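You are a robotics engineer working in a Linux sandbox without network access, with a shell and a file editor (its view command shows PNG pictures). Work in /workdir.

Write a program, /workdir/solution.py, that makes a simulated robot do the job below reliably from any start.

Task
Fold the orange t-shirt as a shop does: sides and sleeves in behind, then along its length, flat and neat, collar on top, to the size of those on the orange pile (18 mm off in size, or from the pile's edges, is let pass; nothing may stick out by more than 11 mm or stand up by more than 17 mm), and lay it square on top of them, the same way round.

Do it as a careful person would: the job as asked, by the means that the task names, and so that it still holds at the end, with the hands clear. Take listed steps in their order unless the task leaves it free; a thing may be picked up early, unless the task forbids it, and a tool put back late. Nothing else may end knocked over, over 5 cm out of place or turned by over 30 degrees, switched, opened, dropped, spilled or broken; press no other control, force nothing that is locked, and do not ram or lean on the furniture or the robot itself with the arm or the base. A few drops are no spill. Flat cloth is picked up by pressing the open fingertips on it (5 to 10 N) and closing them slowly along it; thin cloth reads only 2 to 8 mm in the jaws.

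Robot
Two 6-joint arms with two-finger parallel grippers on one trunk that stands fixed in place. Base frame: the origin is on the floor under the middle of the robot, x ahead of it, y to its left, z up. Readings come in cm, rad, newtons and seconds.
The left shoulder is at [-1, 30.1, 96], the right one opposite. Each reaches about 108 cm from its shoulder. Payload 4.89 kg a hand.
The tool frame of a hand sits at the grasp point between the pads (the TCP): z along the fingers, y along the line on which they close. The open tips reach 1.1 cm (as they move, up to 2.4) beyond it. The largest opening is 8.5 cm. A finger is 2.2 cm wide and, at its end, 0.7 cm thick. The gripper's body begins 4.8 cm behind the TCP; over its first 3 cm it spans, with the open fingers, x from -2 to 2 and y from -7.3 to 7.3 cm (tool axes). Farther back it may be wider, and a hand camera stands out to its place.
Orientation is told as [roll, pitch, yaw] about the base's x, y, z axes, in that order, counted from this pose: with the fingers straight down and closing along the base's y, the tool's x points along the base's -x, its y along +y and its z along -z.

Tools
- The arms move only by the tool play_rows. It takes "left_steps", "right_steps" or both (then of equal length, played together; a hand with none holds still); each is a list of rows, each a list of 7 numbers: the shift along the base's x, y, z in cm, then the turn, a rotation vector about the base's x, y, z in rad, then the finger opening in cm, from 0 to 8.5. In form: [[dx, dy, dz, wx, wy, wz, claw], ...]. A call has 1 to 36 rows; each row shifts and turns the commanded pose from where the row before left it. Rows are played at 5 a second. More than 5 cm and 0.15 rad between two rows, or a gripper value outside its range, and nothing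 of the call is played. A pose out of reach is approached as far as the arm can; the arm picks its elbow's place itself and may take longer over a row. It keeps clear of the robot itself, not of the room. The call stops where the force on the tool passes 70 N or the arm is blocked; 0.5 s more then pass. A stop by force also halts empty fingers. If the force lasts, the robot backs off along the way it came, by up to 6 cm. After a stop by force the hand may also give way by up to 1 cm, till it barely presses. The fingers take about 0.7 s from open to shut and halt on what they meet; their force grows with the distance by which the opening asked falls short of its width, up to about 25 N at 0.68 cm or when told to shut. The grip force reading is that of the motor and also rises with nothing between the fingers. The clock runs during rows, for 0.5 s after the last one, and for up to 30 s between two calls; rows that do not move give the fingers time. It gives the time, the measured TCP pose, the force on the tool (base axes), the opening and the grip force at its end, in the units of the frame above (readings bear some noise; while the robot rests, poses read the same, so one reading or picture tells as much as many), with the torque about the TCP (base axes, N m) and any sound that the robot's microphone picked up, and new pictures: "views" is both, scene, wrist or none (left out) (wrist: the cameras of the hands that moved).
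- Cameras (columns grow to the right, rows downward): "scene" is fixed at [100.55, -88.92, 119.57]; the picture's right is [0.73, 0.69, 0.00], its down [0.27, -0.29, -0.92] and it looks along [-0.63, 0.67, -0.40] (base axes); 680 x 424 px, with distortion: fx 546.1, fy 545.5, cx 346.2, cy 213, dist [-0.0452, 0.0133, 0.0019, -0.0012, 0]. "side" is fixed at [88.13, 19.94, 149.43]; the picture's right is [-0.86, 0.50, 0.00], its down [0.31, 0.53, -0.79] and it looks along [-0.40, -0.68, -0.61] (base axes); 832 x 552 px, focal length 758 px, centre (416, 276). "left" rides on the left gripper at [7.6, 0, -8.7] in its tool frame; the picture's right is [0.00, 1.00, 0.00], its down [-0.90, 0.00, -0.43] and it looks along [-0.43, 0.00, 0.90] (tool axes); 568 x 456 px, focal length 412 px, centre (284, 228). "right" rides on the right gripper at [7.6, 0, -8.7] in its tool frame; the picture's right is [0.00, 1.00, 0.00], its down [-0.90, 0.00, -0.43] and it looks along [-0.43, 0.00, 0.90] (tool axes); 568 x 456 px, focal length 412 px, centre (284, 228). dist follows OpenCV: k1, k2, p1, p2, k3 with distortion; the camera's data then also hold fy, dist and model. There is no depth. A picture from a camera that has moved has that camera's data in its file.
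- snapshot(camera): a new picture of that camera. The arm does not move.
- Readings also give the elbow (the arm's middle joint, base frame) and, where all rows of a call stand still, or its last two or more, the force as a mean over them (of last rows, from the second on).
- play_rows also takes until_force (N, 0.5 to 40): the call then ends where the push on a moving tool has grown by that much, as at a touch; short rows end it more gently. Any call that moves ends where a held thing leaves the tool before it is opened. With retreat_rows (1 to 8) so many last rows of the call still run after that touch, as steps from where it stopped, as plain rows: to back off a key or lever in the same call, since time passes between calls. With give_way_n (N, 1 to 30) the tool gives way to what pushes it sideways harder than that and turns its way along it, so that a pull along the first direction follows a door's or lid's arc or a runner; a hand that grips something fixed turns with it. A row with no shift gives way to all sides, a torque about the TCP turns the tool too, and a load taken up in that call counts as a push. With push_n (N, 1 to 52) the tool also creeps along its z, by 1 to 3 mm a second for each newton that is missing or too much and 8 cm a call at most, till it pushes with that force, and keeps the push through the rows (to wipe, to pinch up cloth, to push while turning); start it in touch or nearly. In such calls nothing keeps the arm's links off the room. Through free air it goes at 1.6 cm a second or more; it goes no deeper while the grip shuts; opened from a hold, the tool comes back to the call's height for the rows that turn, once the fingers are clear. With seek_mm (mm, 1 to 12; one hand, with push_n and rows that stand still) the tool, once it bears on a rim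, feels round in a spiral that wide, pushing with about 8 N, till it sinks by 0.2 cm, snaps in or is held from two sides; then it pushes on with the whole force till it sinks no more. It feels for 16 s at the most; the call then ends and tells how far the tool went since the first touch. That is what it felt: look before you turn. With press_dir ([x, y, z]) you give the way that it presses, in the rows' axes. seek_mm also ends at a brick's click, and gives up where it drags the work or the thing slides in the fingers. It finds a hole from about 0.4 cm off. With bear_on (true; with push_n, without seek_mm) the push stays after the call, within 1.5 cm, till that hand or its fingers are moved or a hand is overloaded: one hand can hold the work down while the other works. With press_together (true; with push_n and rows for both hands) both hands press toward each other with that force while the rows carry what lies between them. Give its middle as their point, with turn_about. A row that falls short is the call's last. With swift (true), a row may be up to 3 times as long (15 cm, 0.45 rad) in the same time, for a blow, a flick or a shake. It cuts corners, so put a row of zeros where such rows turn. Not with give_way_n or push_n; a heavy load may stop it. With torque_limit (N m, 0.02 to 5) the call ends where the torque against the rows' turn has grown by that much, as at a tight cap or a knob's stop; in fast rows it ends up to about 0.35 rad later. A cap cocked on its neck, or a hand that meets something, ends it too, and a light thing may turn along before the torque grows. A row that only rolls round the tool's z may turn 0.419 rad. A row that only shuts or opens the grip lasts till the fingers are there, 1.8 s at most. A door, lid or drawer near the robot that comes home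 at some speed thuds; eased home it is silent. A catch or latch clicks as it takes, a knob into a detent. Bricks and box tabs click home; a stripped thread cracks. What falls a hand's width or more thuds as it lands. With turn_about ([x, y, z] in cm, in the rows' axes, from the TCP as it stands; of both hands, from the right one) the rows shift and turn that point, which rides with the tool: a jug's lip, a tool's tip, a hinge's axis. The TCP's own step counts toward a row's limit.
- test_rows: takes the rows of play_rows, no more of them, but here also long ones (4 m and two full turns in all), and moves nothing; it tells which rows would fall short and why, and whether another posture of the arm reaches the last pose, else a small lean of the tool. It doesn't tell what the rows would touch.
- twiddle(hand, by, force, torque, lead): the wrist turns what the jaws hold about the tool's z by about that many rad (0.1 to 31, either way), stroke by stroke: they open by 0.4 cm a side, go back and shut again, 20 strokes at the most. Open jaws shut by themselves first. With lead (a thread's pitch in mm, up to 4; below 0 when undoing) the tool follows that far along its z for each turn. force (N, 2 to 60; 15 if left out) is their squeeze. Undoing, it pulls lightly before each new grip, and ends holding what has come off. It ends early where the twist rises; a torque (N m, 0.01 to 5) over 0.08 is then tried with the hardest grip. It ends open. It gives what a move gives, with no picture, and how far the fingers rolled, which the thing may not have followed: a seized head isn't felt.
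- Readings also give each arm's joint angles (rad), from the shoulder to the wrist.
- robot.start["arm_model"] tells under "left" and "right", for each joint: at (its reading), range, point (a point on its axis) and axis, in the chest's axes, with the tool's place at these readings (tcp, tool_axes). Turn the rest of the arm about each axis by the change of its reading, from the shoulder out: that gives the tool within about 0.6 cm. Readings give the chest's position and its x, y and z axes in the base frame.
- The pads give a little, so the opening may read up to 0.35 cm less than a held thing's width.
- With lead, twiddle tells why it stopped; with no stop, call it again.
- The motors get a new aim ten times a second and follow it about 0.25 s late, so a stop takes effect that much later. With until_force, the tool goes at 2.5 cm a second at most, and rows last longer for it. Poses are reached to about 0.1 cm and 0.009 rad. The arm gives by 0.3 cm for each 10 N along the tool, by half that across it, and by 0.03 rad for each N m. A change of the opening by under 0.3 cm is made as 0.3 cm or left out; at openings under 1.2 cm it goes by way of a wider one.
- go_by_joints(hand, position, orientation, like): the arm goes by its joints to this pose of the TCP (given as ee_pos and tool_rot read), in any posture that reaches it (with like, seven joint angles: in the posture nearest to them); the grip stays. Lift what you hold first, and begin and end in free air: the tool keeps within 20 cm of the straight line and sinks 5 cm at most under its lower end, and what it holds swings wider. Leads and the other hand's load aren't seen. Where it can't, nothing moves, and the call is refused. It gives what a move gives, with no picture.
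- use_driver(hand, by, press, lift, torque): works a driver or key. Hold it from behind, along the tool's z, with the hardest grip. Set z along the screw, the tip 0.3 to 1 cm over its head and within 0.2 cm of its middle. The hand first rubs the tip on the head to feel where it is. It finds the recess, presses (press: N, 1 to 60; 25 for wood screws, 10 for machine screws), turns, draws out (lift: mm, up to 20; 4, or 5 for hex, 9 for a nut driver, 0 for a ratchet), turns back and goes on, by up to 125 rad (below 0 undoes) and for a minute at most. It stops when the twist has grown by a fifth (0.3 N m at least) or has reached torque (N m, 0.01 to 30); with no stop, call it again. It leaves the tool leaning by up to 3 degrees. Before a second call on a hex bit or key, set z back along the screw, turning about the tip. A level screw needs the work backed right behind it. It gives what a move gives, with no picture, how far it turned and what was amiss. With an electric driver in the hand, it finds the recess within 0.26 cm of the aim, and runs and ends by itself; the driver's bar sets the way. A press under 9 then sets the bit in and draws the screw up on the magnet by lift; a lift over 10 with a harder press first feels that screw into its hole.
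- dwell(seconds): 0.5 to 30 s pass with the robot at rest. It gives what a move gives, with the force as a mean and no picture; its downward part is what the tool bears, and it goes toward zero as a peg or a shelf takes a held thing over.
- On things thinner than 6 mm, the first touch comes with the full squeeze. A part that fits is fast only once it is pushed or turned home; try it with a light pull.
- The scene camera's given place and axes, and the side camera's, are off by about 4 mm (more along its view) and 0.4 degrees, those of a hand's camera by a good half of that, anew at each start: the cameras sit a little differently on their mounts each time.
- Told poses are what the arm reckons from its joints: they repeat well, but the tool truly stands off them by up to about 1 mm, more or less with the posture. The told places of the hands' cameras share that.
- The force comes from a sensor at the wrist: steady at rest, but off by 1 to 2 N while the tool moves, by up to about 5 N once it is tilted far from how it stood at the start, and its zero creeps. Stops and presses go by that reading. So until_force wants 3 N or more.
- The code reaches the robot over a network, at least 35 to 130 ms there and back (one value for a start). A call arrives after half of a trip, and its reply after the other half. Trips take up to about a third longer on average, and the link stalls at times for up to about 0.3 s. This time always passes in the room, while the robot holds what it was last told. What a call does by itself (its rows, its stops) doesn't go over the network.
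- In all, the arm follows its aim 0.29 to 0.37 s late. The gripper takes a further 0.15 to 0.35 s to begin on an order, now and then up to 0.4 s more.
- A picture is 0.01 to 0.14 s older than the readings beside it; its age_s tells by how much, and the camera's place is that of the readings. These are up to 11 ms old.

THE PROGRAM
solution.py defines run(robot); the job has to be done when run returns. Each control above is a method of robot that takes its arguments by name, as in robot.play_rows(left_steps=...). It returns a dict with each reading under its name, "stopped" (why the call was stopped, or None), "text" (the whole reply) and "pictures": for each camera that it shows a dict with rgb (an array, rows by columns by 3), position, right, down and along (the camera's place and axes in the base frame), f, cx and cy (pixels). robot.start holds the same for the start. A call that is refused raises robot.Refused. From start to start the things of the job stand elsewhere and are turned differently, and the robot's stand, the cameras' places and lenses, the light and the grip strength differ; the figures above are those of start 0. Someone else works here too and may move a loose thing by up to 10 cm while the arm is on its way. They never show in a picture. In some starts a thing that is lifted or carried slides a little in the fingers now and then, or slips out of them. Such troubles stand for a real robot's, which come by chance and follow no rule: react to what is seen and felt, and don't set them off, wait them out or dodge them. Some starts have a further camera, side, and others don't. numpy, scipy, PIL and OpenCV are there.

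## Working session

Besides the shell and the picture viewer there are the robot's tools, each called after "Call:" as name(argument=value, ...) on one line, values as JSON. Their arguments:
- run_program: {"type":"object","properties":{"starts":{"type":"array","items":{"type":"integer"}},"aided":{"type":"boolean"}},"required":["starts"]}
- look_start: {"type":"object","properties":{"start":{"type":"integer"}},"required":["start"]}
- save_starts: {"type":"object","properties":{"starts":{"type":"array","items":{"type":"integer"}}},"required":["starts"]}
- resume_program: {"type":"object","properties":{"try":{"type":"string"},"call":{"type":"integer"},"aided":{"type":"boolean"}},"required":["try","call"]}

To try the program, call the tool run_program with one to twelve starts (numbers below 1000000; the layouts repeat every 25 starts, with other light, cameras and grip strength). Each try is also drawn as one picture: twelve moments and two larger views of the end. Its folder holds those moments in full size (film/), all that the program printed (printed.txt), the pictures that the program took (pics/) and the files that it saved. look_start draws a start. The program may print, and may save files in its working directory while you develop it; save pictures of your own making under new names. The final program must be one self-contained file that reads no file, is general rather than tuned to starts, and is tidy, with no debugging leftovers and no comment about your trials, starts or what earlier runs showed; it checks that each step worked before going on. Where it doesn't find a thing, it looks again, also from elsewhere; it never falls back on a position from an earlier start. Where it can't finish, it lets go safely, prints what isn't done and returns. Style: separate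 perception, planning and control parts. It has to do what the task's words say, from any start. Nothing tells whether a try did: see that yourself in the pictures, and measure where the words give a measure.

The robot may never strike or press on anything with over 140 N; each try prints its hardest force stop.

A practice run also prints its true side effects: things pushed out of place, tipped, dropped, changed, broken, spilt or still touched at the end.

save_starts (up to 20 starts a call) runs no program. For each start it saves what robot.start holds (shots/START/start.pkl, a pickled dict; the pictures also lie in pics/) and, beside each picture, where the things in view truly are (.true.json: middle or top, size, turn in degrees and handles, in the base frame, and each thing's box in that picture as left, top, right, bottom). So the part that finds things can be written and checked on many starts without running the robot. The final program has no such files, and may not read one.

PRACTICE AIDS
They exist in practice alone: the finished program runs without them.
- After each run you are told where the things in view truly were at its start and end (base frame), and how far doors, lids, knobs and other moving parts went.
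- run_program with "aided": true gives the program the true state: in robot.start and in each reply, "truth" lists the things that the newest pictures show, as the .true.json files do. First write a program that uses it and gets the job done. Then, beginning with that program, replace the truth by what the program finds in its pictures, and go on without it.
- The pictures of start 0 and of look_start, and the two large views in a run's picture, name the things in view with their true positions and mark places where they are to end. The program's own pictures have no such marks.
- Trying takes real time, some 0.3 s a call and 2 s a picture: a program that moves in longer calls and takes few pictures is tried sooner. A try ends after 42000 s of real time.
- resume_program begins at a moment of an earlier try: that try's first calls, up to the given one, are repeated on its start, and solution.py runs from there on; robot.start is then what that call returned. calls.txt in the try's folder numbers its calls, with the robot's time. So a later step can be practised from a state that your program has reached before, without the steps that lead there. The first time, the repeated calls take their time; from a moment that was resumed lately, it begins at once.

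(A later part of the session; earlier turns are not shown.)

```bash
cd /workdir && wc -l dev/*.py && cat dev/p_plan.py
```

```text
    90 dev/a_geom.py
   284 dev/b2_shape.py
   176 dev/b_percep.py
   292 dev/c_control.py
   262 dev/d_job.py
    15 dev/e1.py
   128 dev/e10.py
     5 dev/e2.py
   138 dev/e3.py
    54 dev/e4.py
    74 dev/e5.py
    24 dev/e6.py
    61 dev/e7.py
    62 dev/e8.py
    28 dev/e9.py
    59 dev/f_exp.py
    14 dev/f_full.py
    18 dev/f_push.py
     8 dev/f_survey.py
   111 dev/job0.py
   120 dev/job1.py
    41 dev/lib0.py
   593 dev/p_plan.py
   126 dev/x_debug.py
  2783 total


# ---------------------------------------------------------------- planning
ARM_BASE = {"left": np.array([6.0, 42.0]), "right": np.array([6.0, -42.0])}
SHOULDER_Z, SHOULDER_ASIDE, UPPER_ARM, FOREARM = 96.0, 13.8, 42.5, 39.1
WRIST_ASIDE, WRIST_AHEAD, TOOL_LENGTH = 13.4, 10.0, 24.2
TIP_LENGTH, WIDE_OPEN = 2.4, 8.5
USUAL_TABLE_HEIGHT, FOREARM_CLEARANCE = 74.0, 12.5
LEANS = np.array(sorted(np.arange(-0.7, 1.41, 0.05), key=abs))
NO_TILT, SPARE_REACH, TOO_AWKWARD = np.zeros(2), 2.0, 13.0


def attitude(yaw=0.0, tilt=NO_TILT):
    """Tool turn: fingers down, yawed, then leaned so that they point along `tilt`, by its length."""
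    return Rotation.from_rotvec([tilt[1], -tilt[0], 0]) * Rotation.from_rotvec(UP * yaw)


def finger_direction(tilt):
    lean = np.linalg.norm(tilt, axis=-1)
    return at_height(unit(tilt) * np.sin(lean)[..., None], -np.cos(lean))


class Posture:
    """How an arm stands with its shut fingertips at places; its joints are told from the arm's base."""

    def __init__(self, hand, tips, tilts):
        self.side, self.tips, self.base = SIDE[hand], tips, at_height(ARM_BASE[hand], SHOULDER_Z)
        fingers = finger_direction(tilts)
        self.wrist = tips - (TOOL_LENGTH + TIP_LENGTH) * fingers - self.base
        self.radius = np.hypot(self.wrist[..., 0], self.wrist[..., 1])
        self.outward = at_height(heading(angle_of(self.wrist) + self.side * np.arcsin(np.minimum(WRIST_ASIDE / self.radius, 1))), 0)
        self.joint = self.wrist - WRIST_AHEAD * unit(np.cross(np.cross(UP, self.outward), -fingers))
        self.span = np.hypot((self.joint * self.outward).sum(-1), self.joint[..., 2])

    def margin(self):
        """How many cm the arm has to spare; far below zero where its forearm would come near the table."""
        spare = np.minimum(UPPER_ARM + FOREARM - self.span, self.radius - np.interp(self.tips[..., 2], (95, 125), (27, 20)))
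        return spare - 100 * (SHOULDER_Z + self.joint[..., 2] < USUAL_TABLE_HEIGHT + FOREARM_CLEARANCE)

    def room_for(self, other):
        """How far the other arm's hand and wrist stay from this upper arm."""
        bend = np.arccos(np.minimum((UPPER_ARM ** 2 + self.span ** 2 - FOREARM ** 2) / (2 * UPPER_ARM * self.span), 1))
        rise = (np.arcsin(self.joint[..., 2] / self.span) + bend)[..., None]
        way = np.cos(rise) * self.outward + np.sin(rise) * UP
        shoulder = self.base - self.side * SHOULDER_ASIDE * np.cross(UP, self.outward)
        parts = other.base + np.array([other.joint, other.wrist, (other.wrist + other.tips - other.base) / 2]) - shoulder
        return distance(parts, np.clip((parts * way).sum(-1, keepdims=True), 0, UPPER_ARM) * way).min(0)


def easy_tilt(hand, tips, wanted=NO_TILT, pinch_yaw=None, spare=SPARE_REACH):
    """The tilts nearest to the wanted one with which a hand gets to places, and the cm then lacking.

    For a pinch the hand leans only across its fingers' way, so that both of them touch."""
    tips = np.asarray(tips, float)[..., None, :]
    way = unit(tips[..., :2] - ARM_BASE[hand])
    if pinch_yaw is not None:
        way, spare = heading(pinch_yaw) * np.sign(way @ heading(pinch_yaw))[..., None], 0.8
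    tilts = wanted + LEANS[:, None] * way
    margins = np.minimum(Posture(hand, tips, tilts).margin(), spare)
    best = margins.argmax(-1)[..., None]
    return np.take_along_axis(tilts, best[..., None], -2)[..., 0, :], spare - np.take_along_axis(margins, best, -1)[..., 0]


def splay(tip, tips):
    """The tilt that keeps a wrist away from the other one when the hands work close together."""
    offset = (np.sum(tips, 0) - len(tips) * np.asarray(tip))[:2]
    return unit(offset) * np.clip((26 - np.linalg.norm(offset)) / 55, 0, 0.2)


def strain(tips, lean_cost):
    """How awkward places are for the hands, given by hand; from TOO_AWKWARD on they can hardly be reached."""
    leaning, cost, postures = 0.0, 0.0, []
    for hand, places in tips.items():
        tilts, lacking = easy_tilt(hand, places)
        leaning += np.linalg.norm(tilts, axis=-1)
        cost += 6 * lacking
        postures.append(Posture(hand, places, tilts))
    cost += sum(4 * np.maximum(18.5 - a.room_for(b), 0) for a, b in itertools.permutations(postures, 2))
    return lean_cost * leaning + cost + 25 * (cost >= TOO_AWKWARD)


def pair_strain(left, right, z):
    """How awkward it is to pinch at two places at once."""
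    slant = np.abs(wrap(angle_of(left - right) - np.pi / 2))
    return (strain({"left": at_height(left, z), "right": at_height(right, z)}, 30)
            + 8 * np.maximum(slant - 0.9, 0) ** 2 + 100 * np.maximum(slant - 1.65, 0))


def wrist_roll(hand, xy, yaw):
    """About how far a yaw takes the last joint from the middle of its range."""
    offset = np.asarray(xy) - ARM_BASE[hand]
    return yaw - angle_of(offset) - SIDE[hand] * np.arcsin(min(WRIST_ASIDE / np.linalg.norm(offset), 1))


@dataclass
class Table:
    z: float
    near: float
    far: float
    left: float


@dataclass
class Grasp:
    """A pinch at `xy` that raises a ridge of cloth, on a support `level` above the table.

    With `sweep`, one finger stays at xy and the other comes along that way to meet it, starting `dip` lower.
    The jaws hold at least `bulk` if it has caught all the layers that it should."""
    xy: np.ndarray
    ridge: np.ndarray
    opening: float = 3.6
    thickness: float = 0.3
    sweep: tuple = (0.0, 0.0)
    dip: float = 0.0
    force: float = 6.0
    level: float = 0.0
    bulk: float = 0.0


@dataclass
class Release:
    """The fingers open while the hands move `shift` along a way; then they stroke the pinched edge down along it."""
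    way: tuple = (0.0, 0.0)
    opening: float = 3.2
    shift: float = 0.0
    stroke: float = 1.7


@dataclass
class Move:
    """Pinch, lift, part the hands by up to `slack` till the cloth is taut, lay and let go.

    `lift` and `lay` list (place of the fingertips, yaw) for each hand. The shirt ends round `outcome`,
    its edges about `height` above the table and, where that is known, its collar toward `up`.
    `prospect` is the cost of getting the first fold done by way of this move."""
    name: str
    grasps: dict
    yaws: dict
    lift: dict
    lay: dict
    release: Release
    outcome: np.ndarray
    height: float = 0.5
    up: np.ndarray = None
    slack: float = 0.0
    lift_speed: float = 22.0
    lay_speed: float = 19.0
    prospect: float = np.inf

    def feasible(self, table):
        """Whether the arms get everywhere without being in each other's way."""
        tips = {hand: np.array([at_height(grasp.xy, table.z), *(tip for tip, _ in self.lift.get(hand, []) + self.lay[hand])])
                for hand, grasp in self.grasps.items()}
        return strain(tips, 0).max() < TOO_AWKWARD


def by_cost(options):
    return sorted(options, key=lambda option: option[0])


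def cheapest(options):
    """The choice with the least cost out of (cost, choice), or None."""
    return by_cost(options)[0][1] if options else None


def most_promising(moves):
    return min(filter(None, moves), key=lambda move: move.prospect, default=None)


def tip_grasp(corner):
    """Takes a corner between the fingers, from both its sides."""
    return Grasp(corner.tip + 1.9 * corner.inward, corner.inward, 4.6)


def edge_grasp(edge_point, inward, ridge, depth, **details):
    """One finger pins the cloth and the other sweeps its edge up."""
    return Grasp(edge_point + depth * inward, ridge, depth + 1.3, sweep=inward, **details)


def either_way_strain(a, b, z):
    """The strain of two pinches if each goes to the hand that it suits."""
    return np.minimum(pair_strain(a, b, z), pair_strain(b, a, z))


def pinch_strain(grasps, table):
    """How awkward pinches are; those at the table's edge or close to an arm's base count extra."""
    cost = sum(20 * max(table.near + 1 - g.xy[0], 0) + 2 * max(37 - distance(g.xy, ARM_BASE[hand]), 0) for hand, g in grasps.items())
    if len(grasps) == 2:
        return cost + pair_strain(grasps["left"].xy, grasps["right"].xy, table.z)
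    return cost + strain({hand: at_height(g.xy, table.z) for hand, g in grasps.items()}, 30)


def choose_yaws(grasps, ends, table):
    """The yaw for each pinch that suits the wrist, also where the hand ends (place, added yaw), cameras apart.

    It departs from the ridge's line only where the hand has to lean."""
    yaws = {}
    for hand, grasp in grasps.items():
        end, turn = ends[hand]
        apart = sum(unit(grasp.xy - g.xy) * 40 / max(distance(grasp.xy, g.xy), 10) for g in grasps.values())

        def cost(yaw):
            roll = max(abs(wrist_roll(hand, grasp.xy, yaw)), abs(wrist_roll(hand, end, yaw + turn)))
            return 0.3 * roll + 30 * max(roll - 2.8, 0) + heading(yaw) @ apart

        def unease(twist):
            tilt, lacking = easy_tilt(hand, at_height(grasp.xy, table.z + grasp.level), pinch_yaw=angle_of(grasp.ridge) + twist)
            return abs(twist) + 1.5 * np.linalg.norm(tilt) + 2 * lacking

        line = angle_of(grasp.ridge) + min(np.linspace(-1.5, 1.5, 31), key=unease)
        yaws[hand] = min(wrap(line, np.pi) + np.pi * np.arange(-1, 2), key=cost)
    return yaws


@dataclass
class Hang:
    """How the shirt hangs from hands a gap apart; points are (toward the left hand, down).

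    `sequels` lists the choices for what follows, each as pairs of points to pinch."""
    gap: float
    outline: np.ndarray
    sequels: np.ndarray

    @property
    def depth(self):
        return self.outline[:, 1].max()


def hang_between(left, right, sequels, spare_gap):
    """The hang of the shirt from two of its points."""
    line = Frame((left + right) / 2, normal_of(right - left))

    def hung(points):
        local = line.local(points)
        return np.stack([local[..., 0], np.abs(local[..., 1])], -1)

    return Hang(distance(left, right) + spare_gap, hung(OUTLINE), hung(np.array(sequels)))


ROUGH_HANG = Hang(56, np.array([(-28, 0), (28, 0), (-18, 36), (18, 36), (0, 38)]),
                  np.array([[[(-26, 0), (26, 0)], [(-9, 33), (9, 33)]]]))
STRING_HANG = Hang(0, np.array([(-5, -2), (5, -2), (-13, 40), (13, 40), (-10, 54), (10, 54)]), np.array([[[(0, 0), (0, 52)]]]))
LAY_EXTRA, LAY_HEIGHT = 3.0, 1.3


@dataclass
class Lay:
    """Where the hands end (their middle), the way they drag, and the way from the right one to the left."""
    end: np.ndarray
    drag: np.ndarray
    across: np.ndarray
    cost: float = 0.0


def choose_lay(hands, hang, ways, table, pile, outlook=None):
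    """The best place to lay the shirt down. `ways` lists (angle of the drag, angle from right hand to left, cost).

    `outlook` gives a further cost for the most promising places."""
    ends = np.meshgrid(np.arange(table.near, table.far, 2.5), np.arange(pile.frame.origin[1], table.left, 3.0))
    ends = np.stack(ends, -1).reshape(-1, 2)
    held_line = np.linspace((-0.5, 0), (0.5, 0), 6) * hang.gap
    spots = np.vstack([hang.outline, (hang.outline + np.roll(hang.outline, 1, 0)) / 2, held_line, hang.outline / 2])
    options = []
    for drag_angle, across_angle, cost in ways:
        drag, across = heading(drag_angle), heading(across_angle)

        def laid(points, ends):
            return ends[:, None] + points[:, :1] * across - points[:, 1:] * drag

        cloth = laid(spots, ends)
        room = np.min([cloth[..., 0] - table.near - 4, table.far - 8 - cloth[..., 0], table.left - 3 - cloth[..., 1],
                       pile.outside(cloth) - 6.5], axis=0).min(1)
        keep = np.argsort(-np.minimum(room, 0), kind="stable")[:max(40, (room > -3).sum())]
        costs = cost + np.interp(room[keep], (-100, -3, 0, 6), (1500, 14, 2, 0))
        for back, height, lean_cost in ((0, LAY_HEIGHT, 6), (hang.depth + LAY_EXTRA, hang.depth + 2, 2)):
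            middle = at_height(ends[keep] - back * drag, table.z + height)
            costs += strain({hand: middle + at_height(SIDE[hand] * across * hang.gap / 2, 0) for hand in hands}, lean_cost)
        sequel_costs = []
        for sequel in hang.sequels:
            pairs = [laid(pair, ends[keep]).swapaxes(0, 1) for pair in sequel]
            sequel_costs.append(sum(either_way_strain(a, b, table.z) for a, b in pairs))
        costs += 0.6 * np.min(sequel_costs, 0) + 0.1 * np.mean(sequel_costs, 0)
        options.append((costs.min(), Lay(ends[keep][costs.argmin()], drag, across, costs.min())))
    if outlook:
        options = [(cost + 0.7 * outlook(lay, table, pile), lay) for cost, lay in by_cost(options)[:8]]
    return cheapest(options)


def pair_ways(senses, turns=range(-60, 61, 10), best_turn=0):
    """Ways to lay with both hands, turned by degrees: sense -1 drags toward the robot, +1 away from it."""
    return [(turn + (np.pi if sense < 0 else 0), turn + np.pi / 2, 4 * (turn - np.radians(best_turn)) ** 2 + 0.5 * sense)
            for sense in senses for turn in np.radians(turns)]


STRING_WAYS = [(sign * np.pi / 2 + turn, turn, 8 * turn ** 2) for sign in (1, -1) for turn in (-0.3, 0, 0.3)]


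def turning_sense(left, right, bulk):
    """The sense of the lay that turns a shirt over which is taken at two places, with its bulk at a third."""
    return 1 if normal_of(left - right) @ (bulk - right) < 0 else -1


class Hold:
    """Hands that carry the shirt as one: they keep their gap and swing round to the line of a lay."""

    def __init__(self, grasps, lay, table, spare_gap=0.0):
        self.start = np.mean([g.xy for g in grasps.values()], 0)
        if len(grasps) == 2:
            line = grasps["left"].xy - grasps["right"].xy
            self.gap, self.bearing = np.linalg.norm(line) + spare_gap, angle_of(line)
            self.swing = wrap(angle_of(lay.across) - self.bearing)
            self.turns = {h: self.swing + wrap(angle_of(-SIDE[h] * line) - angle_of(g.ridge)) for h, g in grasps.items()}
        else:
            self.gap = self.bearing = self.swing = 0.0
            self.turns = {h: wrap(angle_of(-lay.drag) - angle_of(g.ridge), np.pi) for h, g in grasps.items()}
        ends = {h: (lay.end + SIDE[h] * lay.across * self.gap / 2, self.turns[h]) for h in grasps}
        self.yaws = choose_yaws(grasps, ends, table)

    def routes(self, path):
        """The hands' routes along a path of (their middle, z, share of the swing done)."""
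        return {hand: [(at_height(middle + SIDE[hand] * self.gap / 2 * heading(self.bearing + share * self.swing), z),
                        yaw + share * self.turns[hand]) for middle, z, share in path] for hand, yaw in self.yaws.items()}
< truncated lines 349-367 >
... by a tip far from `origin` and draws it out along the table: its far end is then a corner."""
    lays = {hand: choose_lay([hand], STRING_HANG, STRING_WAYS, table, pile) for hand in HANDS}
    options = []
    for corner, hand in itertools.product(cloth.corners, HANDS):
        grasps = {hand: tip_grasp(corner)}
        cost = lays[hand].cost + pinch_strain(grasps, table) + 40 * corner.fill - 0.7 * distance(corner.tip, origin)
        cost += 15 * sum(distance(corner.tip, xy) < 5 for xy in shunned) + 30 * (pile.outside(corner.tip) < 4.5)
        options.append((cost, (grasps, lays[hand])))
    grasps, lay = cheapest(options)
    return hanging_move("string", grasps, cloth.middle, STRING_HANG, lay, table)


def free_place(table, pile):
    """A place on the table that is clear of the pile and suits both hands."""
    return np.array([table.near + 22, max(pile.frame.origin[1] + 43, -15)])


def unstack_move(xy, level, table, pile):
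    """The right hand takes the shirt off the pile and lets it sink on the table."""
    grasps = {"right": Grasp(xy, pile.frame.side, 5.0, 1.0, level=level)}
    lay = Lay(free_place(table, pile), 0.15 * heading(np.pi / 2), heading(0))
    return hanging_move("unstack", grasps, xy, STRING_HANG, lay, table)


def ends_move(cloth, table, pile):
    """Both hands take a drawn-out shirt by its ends; None if it is too short for that."""
    ends = cheapest([(25 * (a.fill + b.fill) - distance(a.tip, b.tip), (a, b)) for a, b in itertools.permutations(cloth.corners, 2)
                     if a.tip[1] > b.tip[1] + 15 and distance(a.tip, b.tip) > 39])
    if ends is None:
        return None
    lay = choose_lay(HANDS, ROUGH_HANG, pair_ways((-1, 1)), table, pile)
    return hanging_move("ends", dict(zip(HANDS, map(tip_grasp, ends))), cloth.middle, ROUGH_HANG, lay, table)


def key_grasp(cloth, drape, key, partner):
    """The pinch at a hem or cuff corner of a drape and its doubt; None if the corner isn't laid bare."""
    expected = drape.place(key)
    inward = unit(drape.place(key + 3 * unit(SHIRT_MIDDLE + (0, 4) - key)) - expected)
    near_crease = abs(drape.beyond_crease(key)) < 5
    if not near_crease and outside_shirt(drape.mirrored(key[None]))[0] < 1.5:
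        return None
    doubts = [(0.35 * distance(c.tip, expected) + 2 * (1 - c.inward @ inward) + 12 * max(c.fill - 0.27, 0), i)
              for i, c in enumerate(cloth.corners) if distance(c.tip, expected) < 9]
    if not doubts:
        return None
    doubt, index = min(doubts)
    corner = cloth.corners[index]
    if near_crease or drape.match < 0.83 or doubt > 1.8 or key[1] > 0:
        return tip_grasp(corner), doubt
    ridge = unit(drape.place(key + unit(partner - key)) - expected)
    into = normal_of(ridge) * np.sign(normal_of(ridge) @ inward)
    along = corner.tip + 1.4 * ridge
    return edge_grasp(along + cloth.extent(Frame(along, into), 1, -1, 0, 0.8) * into, into, ridge, 2.0), doubt


# The points of the shirt over which the wrists stand as the scoop for stacking begins, goes on and ends.
SCOOP_PAIRS = [[(u, v), (-u, v)] for u, v in ((9, 1), (12.5, 0), (12.5, -6))]


def crease_options(frame, lines, table, pile):
    """The feasible moves for lines given as (hem point, shoulder point, cost)."""
    moves, bulk = [], frame.world(SHIRT_MIDDLE)
    for hem, shoulder, cost in lines:
        free_side = [key * (-np.sign(hem[0]), 1) for key in (HEM_CORNER, CUFF_CORNER)]
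        for a, b, lean in ((hem, shoulder, -1), (shoulder, hem, 1)):
            left, right = frame.world([a, b])
            if pair_strain(left, right, table.z) > pair_strain(right, left, table.z) + 15:
                continue
            grasps = {"left": Grasp(left, -lean * frame.up), "right": Grasp(right, lean * frame.up)}
            hang = hang_between(a, b, [[free_side, [(8, 42), (-8, 42)], *SCOOP_PAIRS]], 2.0)
            ways = pair_ways([turning_sense(left, right, bulk)], lean * np.arange(10, 61, 5), lean * 40)
            lay = choose_lay(HANDS, hang, ways, table, pile)
            moves.append(replace(hanging_move("crease", grasps, bulk, hang, lay, table), height=0.7, up=lean * lay.across,
                                 prospect=cost + 1.5 * pinch_strain(grasps, table) + lay.cost))
    return [move for move in moves if move.feasible(table)]


def crease_move(cloth, width, table, pile):
    """Both hands take the flat shirt on the line of the first fold and turn it face down, collar toward the robot.

    The side and its sleeve then lie folded in on its back. None unless the shirt lies flat, face up and within reach."""
    lines, line, frame = [], width / 2 + 0.2, cloth.flat_frame
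    if not (frame and cloth.face_up(cloth.drapes[0])):
        return None
    for sign in (1, -1):
        hem_u = cloth.extent(frame, 0, sign, 3) - sign * (HEM_CORNER[0] - line)
        hem = np.array([hem_u, cloth.extent(frame, 1, -1, hem_u) + 1.4])
        shoulder = np.array([sign * line, cloth.extent(frame, 1, 1, sign * line) - 1.9])
        spots = sign * np.arange(9, 16, 2)
        flaw = np.abs(cloth.profile(frame, 1, 1, spots) - shirt_top(spots)).mean() + 0.5 * abs(hem[0] - shoulder[0])
        lines.append((hem, shoulder, 3 * flaw))
    return most_promising(crease_options(frame, lines, table, pile))


def crease_outlook(lay, table, pile):
    """What the first fold would cost after the shirt is laid down by its hem."""
    lines = [(np.array([u, 1.4]), np.array([u, 42.0]), 0.0) for u in (10.5, -10.5)]
    return min((move.prospect for move in crease_options(Frame(lay.end + 1.5 * lay.drag, -lay.drag), lines, table, pile)), default=100)


HEM_PAIR, CUFF_PAIR = (HEM_CORNER, HEM_CORNER * MIRROR), (CUFF_CORNER, CUFF_CORNER * MIRROR)
CORNER_PAIRS = [
    ("hem", HEM_PAIR, 0.0, [[[(u, 1), (u, 43)]] for u in (10.5, -10.5)]),
    ("cuffs", CUFF_PAIR, 2.5, [[HEM_PAIR]]),
    ("side", (HEM_CORNER, CUFF_CORNER), 5.0, [[CUFF_PAIR]]),
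    ("side", (HEM_CORNER * MIRROR, CUFF_CORNER * MIRROR), 5.0, [[CUFF_PAIR]]),
]


def corner_move(cloth, table, pile, done):
    """Both hands take two neighbouring corners, at best the hem's, to lay the shirt face up; None if none are seen."""
    flat, creased = cloth.drapes
    options, recent = [], [] if cloth.flat_frame else [move.name for move in done[-2:]]
    for drape, (name, (a, b), cost, sequels) in itertools.product([flat, *creased], CORNER_PAIRS):
        taken = [key_grasp(cloth, drape, a, b), key_grasp(cloth, drape, b, a)]
        if drape.match < 0.79 or None in taken or distance(taken[0][0].xy, taken[1][0].xy) < 17:
            continue
        if taken[0][0].xy[1] < taken[1][0].xy[1]:
            a, b, taken = b, a, taken[::-1]
        grasps = {"left": taken[0][0], "right": taken[1][0]}
        cost += 30 * (1 - drape.match) + 90 * (creased[0].match - drape.match) + taken[0][1] + taken[1][1]
        cost += 0.2 * pinch_strain(grasps, table) + 5 * recent.count(name)
        senses, face_up = (-1, 1), cloth.face_up(drape)
        if face_up is not None and name == "hem":
            senses = (turning_sense(*drape.frame.world([a, b, SHIRT_MIDDLE])) * (-1 if face_up else 1),)
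        if cost < 17:
            options.append((cost, (name, grasps, hang_between(a, b, sequels, -2.5), senses)))
    for _, (name, grasps, hang, senses) in by_cost(options)[:6]:
        tried = [move.release.way for move in done[:-1] if move.name == name]
        ways = [(drag, across, cost + 10 * sum(heading(drag) @ way > 0.97 for way in tried)) for drag, across, cost in pair_ways(senses)]
        lay = choose_lay(HANDS, hang, ways, table, pile, crease_outlook if name == "hem" else None)
        move = hanging_move(name, grasps, cloth.middle, hang, lay, table)
        if move.feasible(table):
            return replace(move, prospect=crease_outlook(lay, table, pile) + 10 * (1 + len(tried))) if name == "hem" else move
    return None


def opening_move(cloth, width, table, pile, done, failed):
    """The next move toward the first fold, after the moves that were done and those that have failed since."""
    shunned = [g.xy for move in failed for g in move.grasps.values()]
    origin, move = cloth.middle, None
    if len(failed) < 2 and done and done[-1].name == "string":
        origin, move = next(iter(done[-1].lay.values()))[-1][0][:2], ends_move(cloth, table, pile)
    elif len(failed) < 2:
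        move = most_promising([crease_move(cloth, width, table, pile), corner_move(cloth, table, pile, done)])
    return move or string_move(cloth, table, pile, origin, shunned)


def fold_move(name, grasps, targets, arcs, table, **details):
    """Gives two pinches to the hands that they suit and carries them to targets on arcs of (share of the way, height)."""
    def cost(order):
        return sum(pair_strain(*(places[i] for i in order), table.z) for places in ([g.xy for g in grasps], targets))

    index = dict(zip(HANDS, min(((0, 1), (1, 0)), key=cost)))
    taken = {hand: grasps[i] for hand, i in index.items()}
    yaws = choose_yaws(taken, {hand: (targets[i], 0.0) for hand, i in index.items()}, table)
    routes = {hand: [(at_height(grasps[i].xy + share * (targets[i] - grasps[i].xy), table.z + height), yaws[hand])
                     for share, height in arcs[i]] for hand, i in index.items()}
    return Move(name, taken, yaws, {}, routes, **details)


def side_fold(cloth, frame, line, table):
    """Folds the side beyond u = line in, by its hem corner and its cuff."""
    sign, local = np.sign(line), frame.local(cloth.points)
    hem_v, outward = cloth.extent(frame, 1, -1, sign * 13.5) + 1.6, sign * local[:, 0]
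    hem = frame.world((cloth.extent(frame, 0, sign, hem_v + 0.5), hem_v))
    cuff = frame.world((sign * outward.max(), local[outward > outward.max() - 1.5, 1].mean()))
    grasps = [edge_grasp(point, -sign * frame.side, frame.up, depth) for point, depth in ((hem, 2.0), (cuff, 2.8))]
    targets = [frame.world((2 * line, 0) + frame.local(g.xy) * MIRROR) for g in grasps]
    angles = np.linspace(0, np.pi, 9)[1:]
    shares = (1 - np.cos(angles)) / 2
    arcs = [list(zip(shares, 1.5 * shares + 0.375 * distance(g.xy, target) * np.sin(angles))) for g, target in zip(grasps, targets)]
    return fold_move("side fold", grasps, targets, arcs, table, release=Release(-sign * frame.side),
                     outcome=frame.world(SHIRT_MIDDLE), height=0.8, up=frame.up, lay_speed=16)


SHOULDER_DEPTH = 3.0
LENGTH_FOLD_ARC = [(0.02, 2.5), (0.12, 6.3), (0.3, 9.5), (0.5, 10), (0.8, 10), (0.92, 8.4), (0.98, 5), (1, 2.2)]


def shoulder_grasps(cloth, frame):
    """The pinches at both shoulders of a shirt whose sides are folded in."""
    spots = [cloth.extent(frame, 0, sign, 40) - sign * 1.9 for sign in (1, -1)]
    edges = frame.world([(u, cloth.extent(frame, 1, 1, u, 0.3)) for u in spots])
    return [edge_grasp(edge, -frame.up, frame.side, SHOULDER_DEPTH, thickness=0.7, dip=0.22, force=7.0) for edge in edges]


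def drawing_move(cloth, frame, table, pile):
    """Draws the shirt along by its shoulders till its hem is within easy reach; None if it already is."""
    def cost(length):
        drawn = Frame(frame.world((0, length)), frame.up)
        end = drawn.world([(10, 49), (-10, 49)])
        if length and min(end[:, 0].min() - table.near, table.left - end[:, 1].max(), pile.outside(end).min() - 4) < 0.5:
            return np.inf
        scoop = sum(either_way_strain(*drawn.world(pair), table.z) for pair in SCOOP_PAIRS)
        return scoop + 0.5 * either_way_strain(*drawn.world([(8, 44), (-8, 44)]), table.z) + 0.2 * length + 6 * (length > 0)

    length, grasps = min((0, 5, 8, 11, 14, 17, 20), key=cost), shoulder_grasps(cloth, frame)
    if not length:
        return None
    return fold_move("drawing", grasps, [g.xy + (length + 1) * frame.up for g in grasps], [[(0, 1.5), (1, 1.5)]] * 2, table,
                     release=Release(frame.up, shift=1.6, stroke=3.0), outcome=frame.world(SHIRT_MIDDLE + (0, length)),
                     height=0.8, up=frame.up, lay_speed=12)


def length_fold(cloth, frame, table):
    """Folds the shoulders down to the hem, which brings the collar on top. The low arc keeps the sleeves in place."""
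    grasps = shoulder_grasps(cloth, frame)
    held = frame.local([g.xy for g in grasps])
    targets = frame.world((0, held[:, 1].mean() + SHOULDER_DEPTH - 0.5) - held * MIRROR)
    return fold_move("length fold", grasps, targets, [LENGTH_FOLD_ARC] * 2, table, release=Release(-frame.up, shift=1.6, stroke=3.0),
                     outcome=frame.world((0, 12)), height=1.2, up=-frame.up, lay_speed=20)


def reaching_shift(pile, pile_top):
    """How far the pile must be slid to its left for the left hand to get to its collar end."""
    for shift in range(0, 60, 3):
        tilt, lacking = easy_tilt("left", at_height(pile.frame.world((shift + 7.7, 8)), pile_top + 2.2))
        if lacking < 1 and (shift == 0 or np.linalg.norm(tilt) < 0.8):
            return shift
    raise Mishap("the pile can't be reached with both hands")


def stack_move(cloth, package, pile, pile_top, table):
    """Both hands scoop up all layers of the folded shirt at its collar end, let it hang and lay it on the pile."""
    frame, depth, grasps = package.frame, 4.4, {}
    for hand in HANDS:
        u = SIDE[hand] * (package.size[0] / 2 - 2.7)
        grasps[hand] = Grasp(frame.world((u, cloth.extent(frame, 1, 1, u, 0.4) - depth)), -SIDE[hand] * frame.side,
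                             depth + 1.1, 1.0, -frame.up, dip=0.45, force=10.0, bulk=0.55)
    held = frame.local([g.xy for g in grasps.values()])[:, 1].mean()
    length = held + package.size[1] / 2
    lay = Lay(pile.frame.world((0.3, held + 0.5)), pile.frame.up, pile.frame.side)
    hold, high, run = Hold(grasps, lay, table), pile_top + length + 3, length - 0.8
    back, top = -0.9 * length * frame.up, lay.end - run * lay.drag
    lift = [(hold.start + back * (1 - np.cos(a)), table.z + 0.5 + length * np.sin(a), 0) for a in (0.15, 0.5, 0.9, 1.3)]
    lift += [(hold.start + back, high, 0), (top, high, 1)]
    descent = [(top + run * np.sin(a) ** 1.6 * lay.drag, pile_top + 2.2 + (length - 2.2) * abs(np.cos(a)) ** 1.6, 1)
               for a in np.linspace(0, np.pi / 2, 9)]
    return Move("stack", grasps, hold.yaws, hold.routes(lift), hold.routes(descent), Release(lay.drag, WIDE_OPEN - 0.5, stroke=0.0),
                pile.frame.origin, lift_speed=16, lay_speed=12)


def scooped_spots(pile, level):
    """Where the shoulders and the collar's points lie on the pile; the scoop tends to leave them curled."""
    return list(at_height(pile.frame.world([(8.7, 9.0), (5.8, 10.3), (-5.8, 10.3), (-8.7, 9.0)]), level))


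def bare_spot(view, table, near):
    """The place on the table, well clear of all cloth and its edges, that is nearest to a given one."""
    x, y = np.moveaxis(MAP_XY, -1, 0)
    bare = view.seen & ~grown(view.orange, 12) & (x > table.near + 6) & (x < table.far - 20) & (y < table.left - 6)
    return min(points_of(bare)[::7], key=lambda xy: distance(xy, near))
```

```bash
cd /workdir && cat dev/d_job.py
```

```text
# ---------------------------------------------------------------- the job
ATTEMPTS, MOVES, OPENING_MOVES, PATTING_ROUNDS = 15, 80, 14, 3


class Job:
    """Looks, plans and acts in turn, and checks what each step has brought."""

    def __init__(self, robot):
        self.arms = Arms(robot)
        self.hands = Hands(self.arms)
        self.table = self.pile = self.pile_top = self.pile_home = self.cloth = self.strip_length = None
        self.moves, self.on_pile = 0, False

    def demand(self, flaws):
        """Stops the attempt at the worst flaw, if that is too bad. It grows less strict as the moves run out."""
        worst = max(flaws, key=flaws.get)
        if flaws[worst] > np.interp(self.moves, (0.3 * MOVES, MOVES), (1.0, 1.4)):
            raise Mishap(worst)

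    def overview(self, shift=0.0):
        z = self.hands.table_z
        places = {hand: (42, y + shift, z + 55) for hand, y in self.hands.lanes.items()}
        return TopView(self.hands.photograph(places, 48) + self.hands.photograph(places, 76), z + 0.5)

    def survey(self):
        """Finds the table, the pile and the heaped shirt."""
        for shift in (0, -9, 9):
            view = self.overview(shift)
            blobs = sorted(view.blobs()[:2], key=pile_likeness)
            if len(blobs) == 2 and pile_likeness(blobs[1]) > 0.85:
                break
        else:
            raise Mishap("the shirt and the pile can't be made out")
        heap = points_of(blobs[0]).mean(0)
        near, far, left = table_bounds(view, heap)
        near = near or points_of(view.seen)[:, 0].min() + 8
        self.table = Table(self.hands.table_z, near, far or near + 70, left or self.hands.lanes["left"] + 40)
        self.table.z = self.hands.table_z = self.hands.feel("left", bare_spot(view, self.table, ARM_BASE["left"] + (45, -15)))
        self.pile = box_round(blobs[1])
        self.pile_top = self.hands.feel("right", self.pile.frame.origin)
        self.find_pile()
        self.look(heap)

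    def relief(self):
        """The heights of what lies on the pile."""
        x, y = self.pile.frame.origin
        places = [(x - 4, y + 10), (x - 13, y + 3), (x - 4, y - 6)]
        pictures = [self.hands.photograph({"right": at_height(place, self.table.z + 40)}, x + 6)[0] for place in places]
        return Relief(pictures, self.pile.frame, self.pile_top - 4, self.pile_top + 6)

    def view_pile(self, z):
        """The view from above the pile and the cloth that is nearest to its place."""
        x, y = middle = self.pile.frame.origin
        view = TopView(self.hands.photograph({"right": (x - 2, y, self.table.z + 40)}, x + 5), z)
        blobs = view.blobs()
        if not blobs:
            raise Mishap("the pile is out of sight")
        return view, min(blobs, key=lambda blob: distance(points_of(blob), middle).min())

    def find_pile(self):
        """Measures the pile anew; returns whether it was seen clear of other cloth."""
        for _ in range(3):
            view, blob = self.view_pile(self.pile_top - 1.2)
            if pile_likeness(blob) < 0.85:
                return False
            before, self.pile = self.pile, folded_shirt_box(view, blob)
            if distance(before.frame.origin, self.pile.frame.origin) < 3:
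                break
        return True

    def look(self, middle, height=0.5):
        """Takes the loose shirt in from above."""
        z = self.table.z
        for _ in range(3):
            places = {hand: (middle[0] - 3, SIDE[hand] * max(SIDE[hand] * middle[1] + 15, -8), z + 48) for hand in HANDS}
            view = TopView(self.hands.photograph(places, middle[0] - 6) + self.hands.photograph(places, middle[0] + 10), z + height)
            if view.misses(self.pile):
                self.hands.make_way("left")
                self.find_pile()
            pile = self.pile.outside(MAP_XY) < 3
            blobs = view.blobs(pile) or self.overview().blobs(pile)
            if not blobs:
                raise Mishap("the shirt is out of sight")
            self.cloth = Cloth(view, blobs[0])
            if view.shows_all_of(blobs[0]):
                return
            middle = self.cloth.middle

    def make(self, move):
        self.moves += 1
        self.hands.perform(move)

    def perform(self, move):
        """Makes a move on the table and looks at what has come of it."""
        self.make(move)
        self.look(move.outcome, move.height)

    def free_place(self):
        return free_place(self.table, self.pile)

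    def width(self):
        """The width to fold to, which allows for the bulge of the folds."""
        return self.pile.size[0] - 0.4

    def locate(self, up, low, high):
        """The frame of the shirt, which must be neatly folded in at u = low and u = high."""
        frame = self.cloth.locate(up, low, high)
        self.demand(long_flaws(self.cloth, frame, low, high))
        return frame

    def fold_first_side(self):
        """Takes the shirt up and lays it down till it is flat, then folds one side in behind. Returns that move."""
        done, failed = [], []
        for _ in range(OPENING_MOVES):
            move = opening_move(self.cloth, self.width(), self.table, self.pile, done, failed)
            try:
                self.perform(move)
                if move.name == "crease":
                    return move
                done, failed = [*done, move], []
            except Mishap as mishap:
                done, failed = done if isinstance(mishap, EmptyPinch) else [], [*failed, move]
                self.hands.put_down(self.free_place())
                self.look(self.cloth.middle)
        raise Mishap("the shirt would not lie flat")

    def fold_second_side(self, first):
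        """Folds the other side and its sleeve in behind; the shirt lies face down for that."""
        line = np.sign(first.release.way @ normal_of(first.up)) * self.width() / 2
        frame = self.locate(first.up, *sorted((line, -line * np.inf)))
        move = side_fold(self.cloth, frame, -line, self.table)
        self.perform(move)
        return move

    def fold_length(self, second):
        """Folds the shirt along its length, which brings the collar on top."""
        strip = self.locate(second.up, -self.width() / 2, self.width() / 2)
        drawing = drawing_move(self.cloth, strip, self.table, self.pile)
        if drawing:
            self.perform(drawing)
            strip = self.locate(strip.up, -self.width() / 2, self.width() / 2)
        self.strip_length = self.cloth.extent(strip, 1, 1, 0, 8)
        move = length_fold(self.cloth, strip, self.table)
        self.perform(move)
        return move

    def package(self, fold):
        """The rectangle of the folded shirt on the table, which must be neat."""
        package = self.cloth.box(fold.up)
        self.demand(package_flaws(self.cloth, package, self.pile.size, self.strip_length))
        return package

    def slide_pile(self, way, length):
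        """Slides the pile along one of its axes and sees where it has got to."""
        self.hands.make_way("left")
        self.hands.push("right", self.pile, way, length)
        self.pile.frame.origin += length * way
        seen = box_round(self.view_pile(self.pile_top - 1.2)[1])
        self.pile = Box(Frame(seen.frame.origin, seen.frame.axis_nearest(self.pile.frame.up)), self.pile.size)

    def restore_pile(self):
        """Slides the pile back if it has been fetched."""
        for _ in range(4 if self.pile_home is not None else 0):
            offset = self.pile_home - self.pile.frame.origin
            way = self.pile.frame.axis_nearest(offset)
            if np.linalg.norm(offset) < 2.5:
                self.pile_home = None
                return
            self.slide_pile(way, way @ offset)
        if self.pile_home is not None:
            raise Mishap("the pile is not back in its place")

    def stack(self, fold):
        """Lays the folded shirt on the pile, which is first fetched nearer if the left hand can't get to it."""
        package = self.package(fold)
        self.hands.make_way("left")
        measured, shift = self.find_pile(), reaching_shift(self.pile, self.pile_top)
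        if measured and shift:
            self.pile_home = self.pile.frame.origin.copy() if self.pile_home is None else self.pile_home
            self.slide_pile(self.pile.frame.side, shift)
            measured = self.find_pile()
            self.look(package.frame.origin, fold.height)
            package = self.package(fold)
        if not measured:
            raise Mishap("the pile can't be measured")
        self.on_pile = True
        self.make(stack_move(self.cloth, package, self.pile, self.pile_top, self.table))

    def insist(self, step, previous):
        """Does a step that follows a move; if its pinch catches nothing, looks again and does it anew."""
        for _ in range(2):
            try:
                return step(previous)
            except EmptyPinch:
                self.hands.put_down(self.free_place())
                self.look(self.cloth.middle, previous.height)
        return step(previous)

    def smooth(self):
        """Pats down what stands up on the pile, and inspects the shirt there."""
        self.hands.make_way("left")
        relief, curled = self.relief(), scooped_spots(self.pile, self.pile_top + 3.5)
        for _ in range(PATTING_ROUNDS):
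            places = relief.peaks(flat_level(relief, self.pile_top) + 0.7)[:5] + curled
            if not places or places[0][2] > self.pile_top + 5.5:
                break
            self.hands.pat("right", places, angle_of(self.pile.frame.up))
            relief, curled = self.relief(), []
        self.demand(stack_flaws(Cloth(*self.view_pile(self.pile_top + 1.3)), relief, self.pile, self.pile_top))

    def start_over(self):
        """Gets the shirt back on the table and finds it."""
        self.hands.put_down(self.free_place())
        if self.on_pile:
            self.hands.make_way("left")
            spot = self.relief().spot_above(self.pile_top + 0.6)
            if spot is not None:
                self.make(unstack_move(spot[:2], spot[2] - 1.5 - self.table.z, self.table, self.pile))
            self.on_pile = False
        self.restore_pile()
        self.look(self.free_place())

    def attempt(self):
        if self.cloth:
            self.start_over()
        else:
            self.survey()
        move = self.fold_first_side()
        for step in (self.fold_second_side, self.fold_length, self.stack):
            move = self.insist(step, move)
        self.smooth()
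        if self.pile_home is not None:
            self.restore_pile()
            self.smooth()

    def do(self):
        """Returns what is not done, or None."""
        for number in range(1, ATTEMPTS + 1):
            try:
                return self.attempt()
            except Mishap as mishap:
                print(f"Attempt {number} fell short: {mishap}.")
                if number == ATTEMPTS or self.moves >= MOVES:
                    return str(mishap)

    def finish(self):
        """Leaves the pile in its place and the hands empty and clear. Returns what is not done, or None."""
        try:
            if self.cloth:
                self.hands.put_down(self.free_place())
                self.restore_pile()
            self.hands.make_way(*HANDS)
        except Mishap as mishap:
            return str(mishap)


def run(robot):
    job = Job(robot)
    undone = [trouble for trouble in (job.do(), job.finish()) if trouble]
    print(f"The job is not done as asked: {'; '.join(undone)}." if undone else "The shirt lies folded on the pile.")
```

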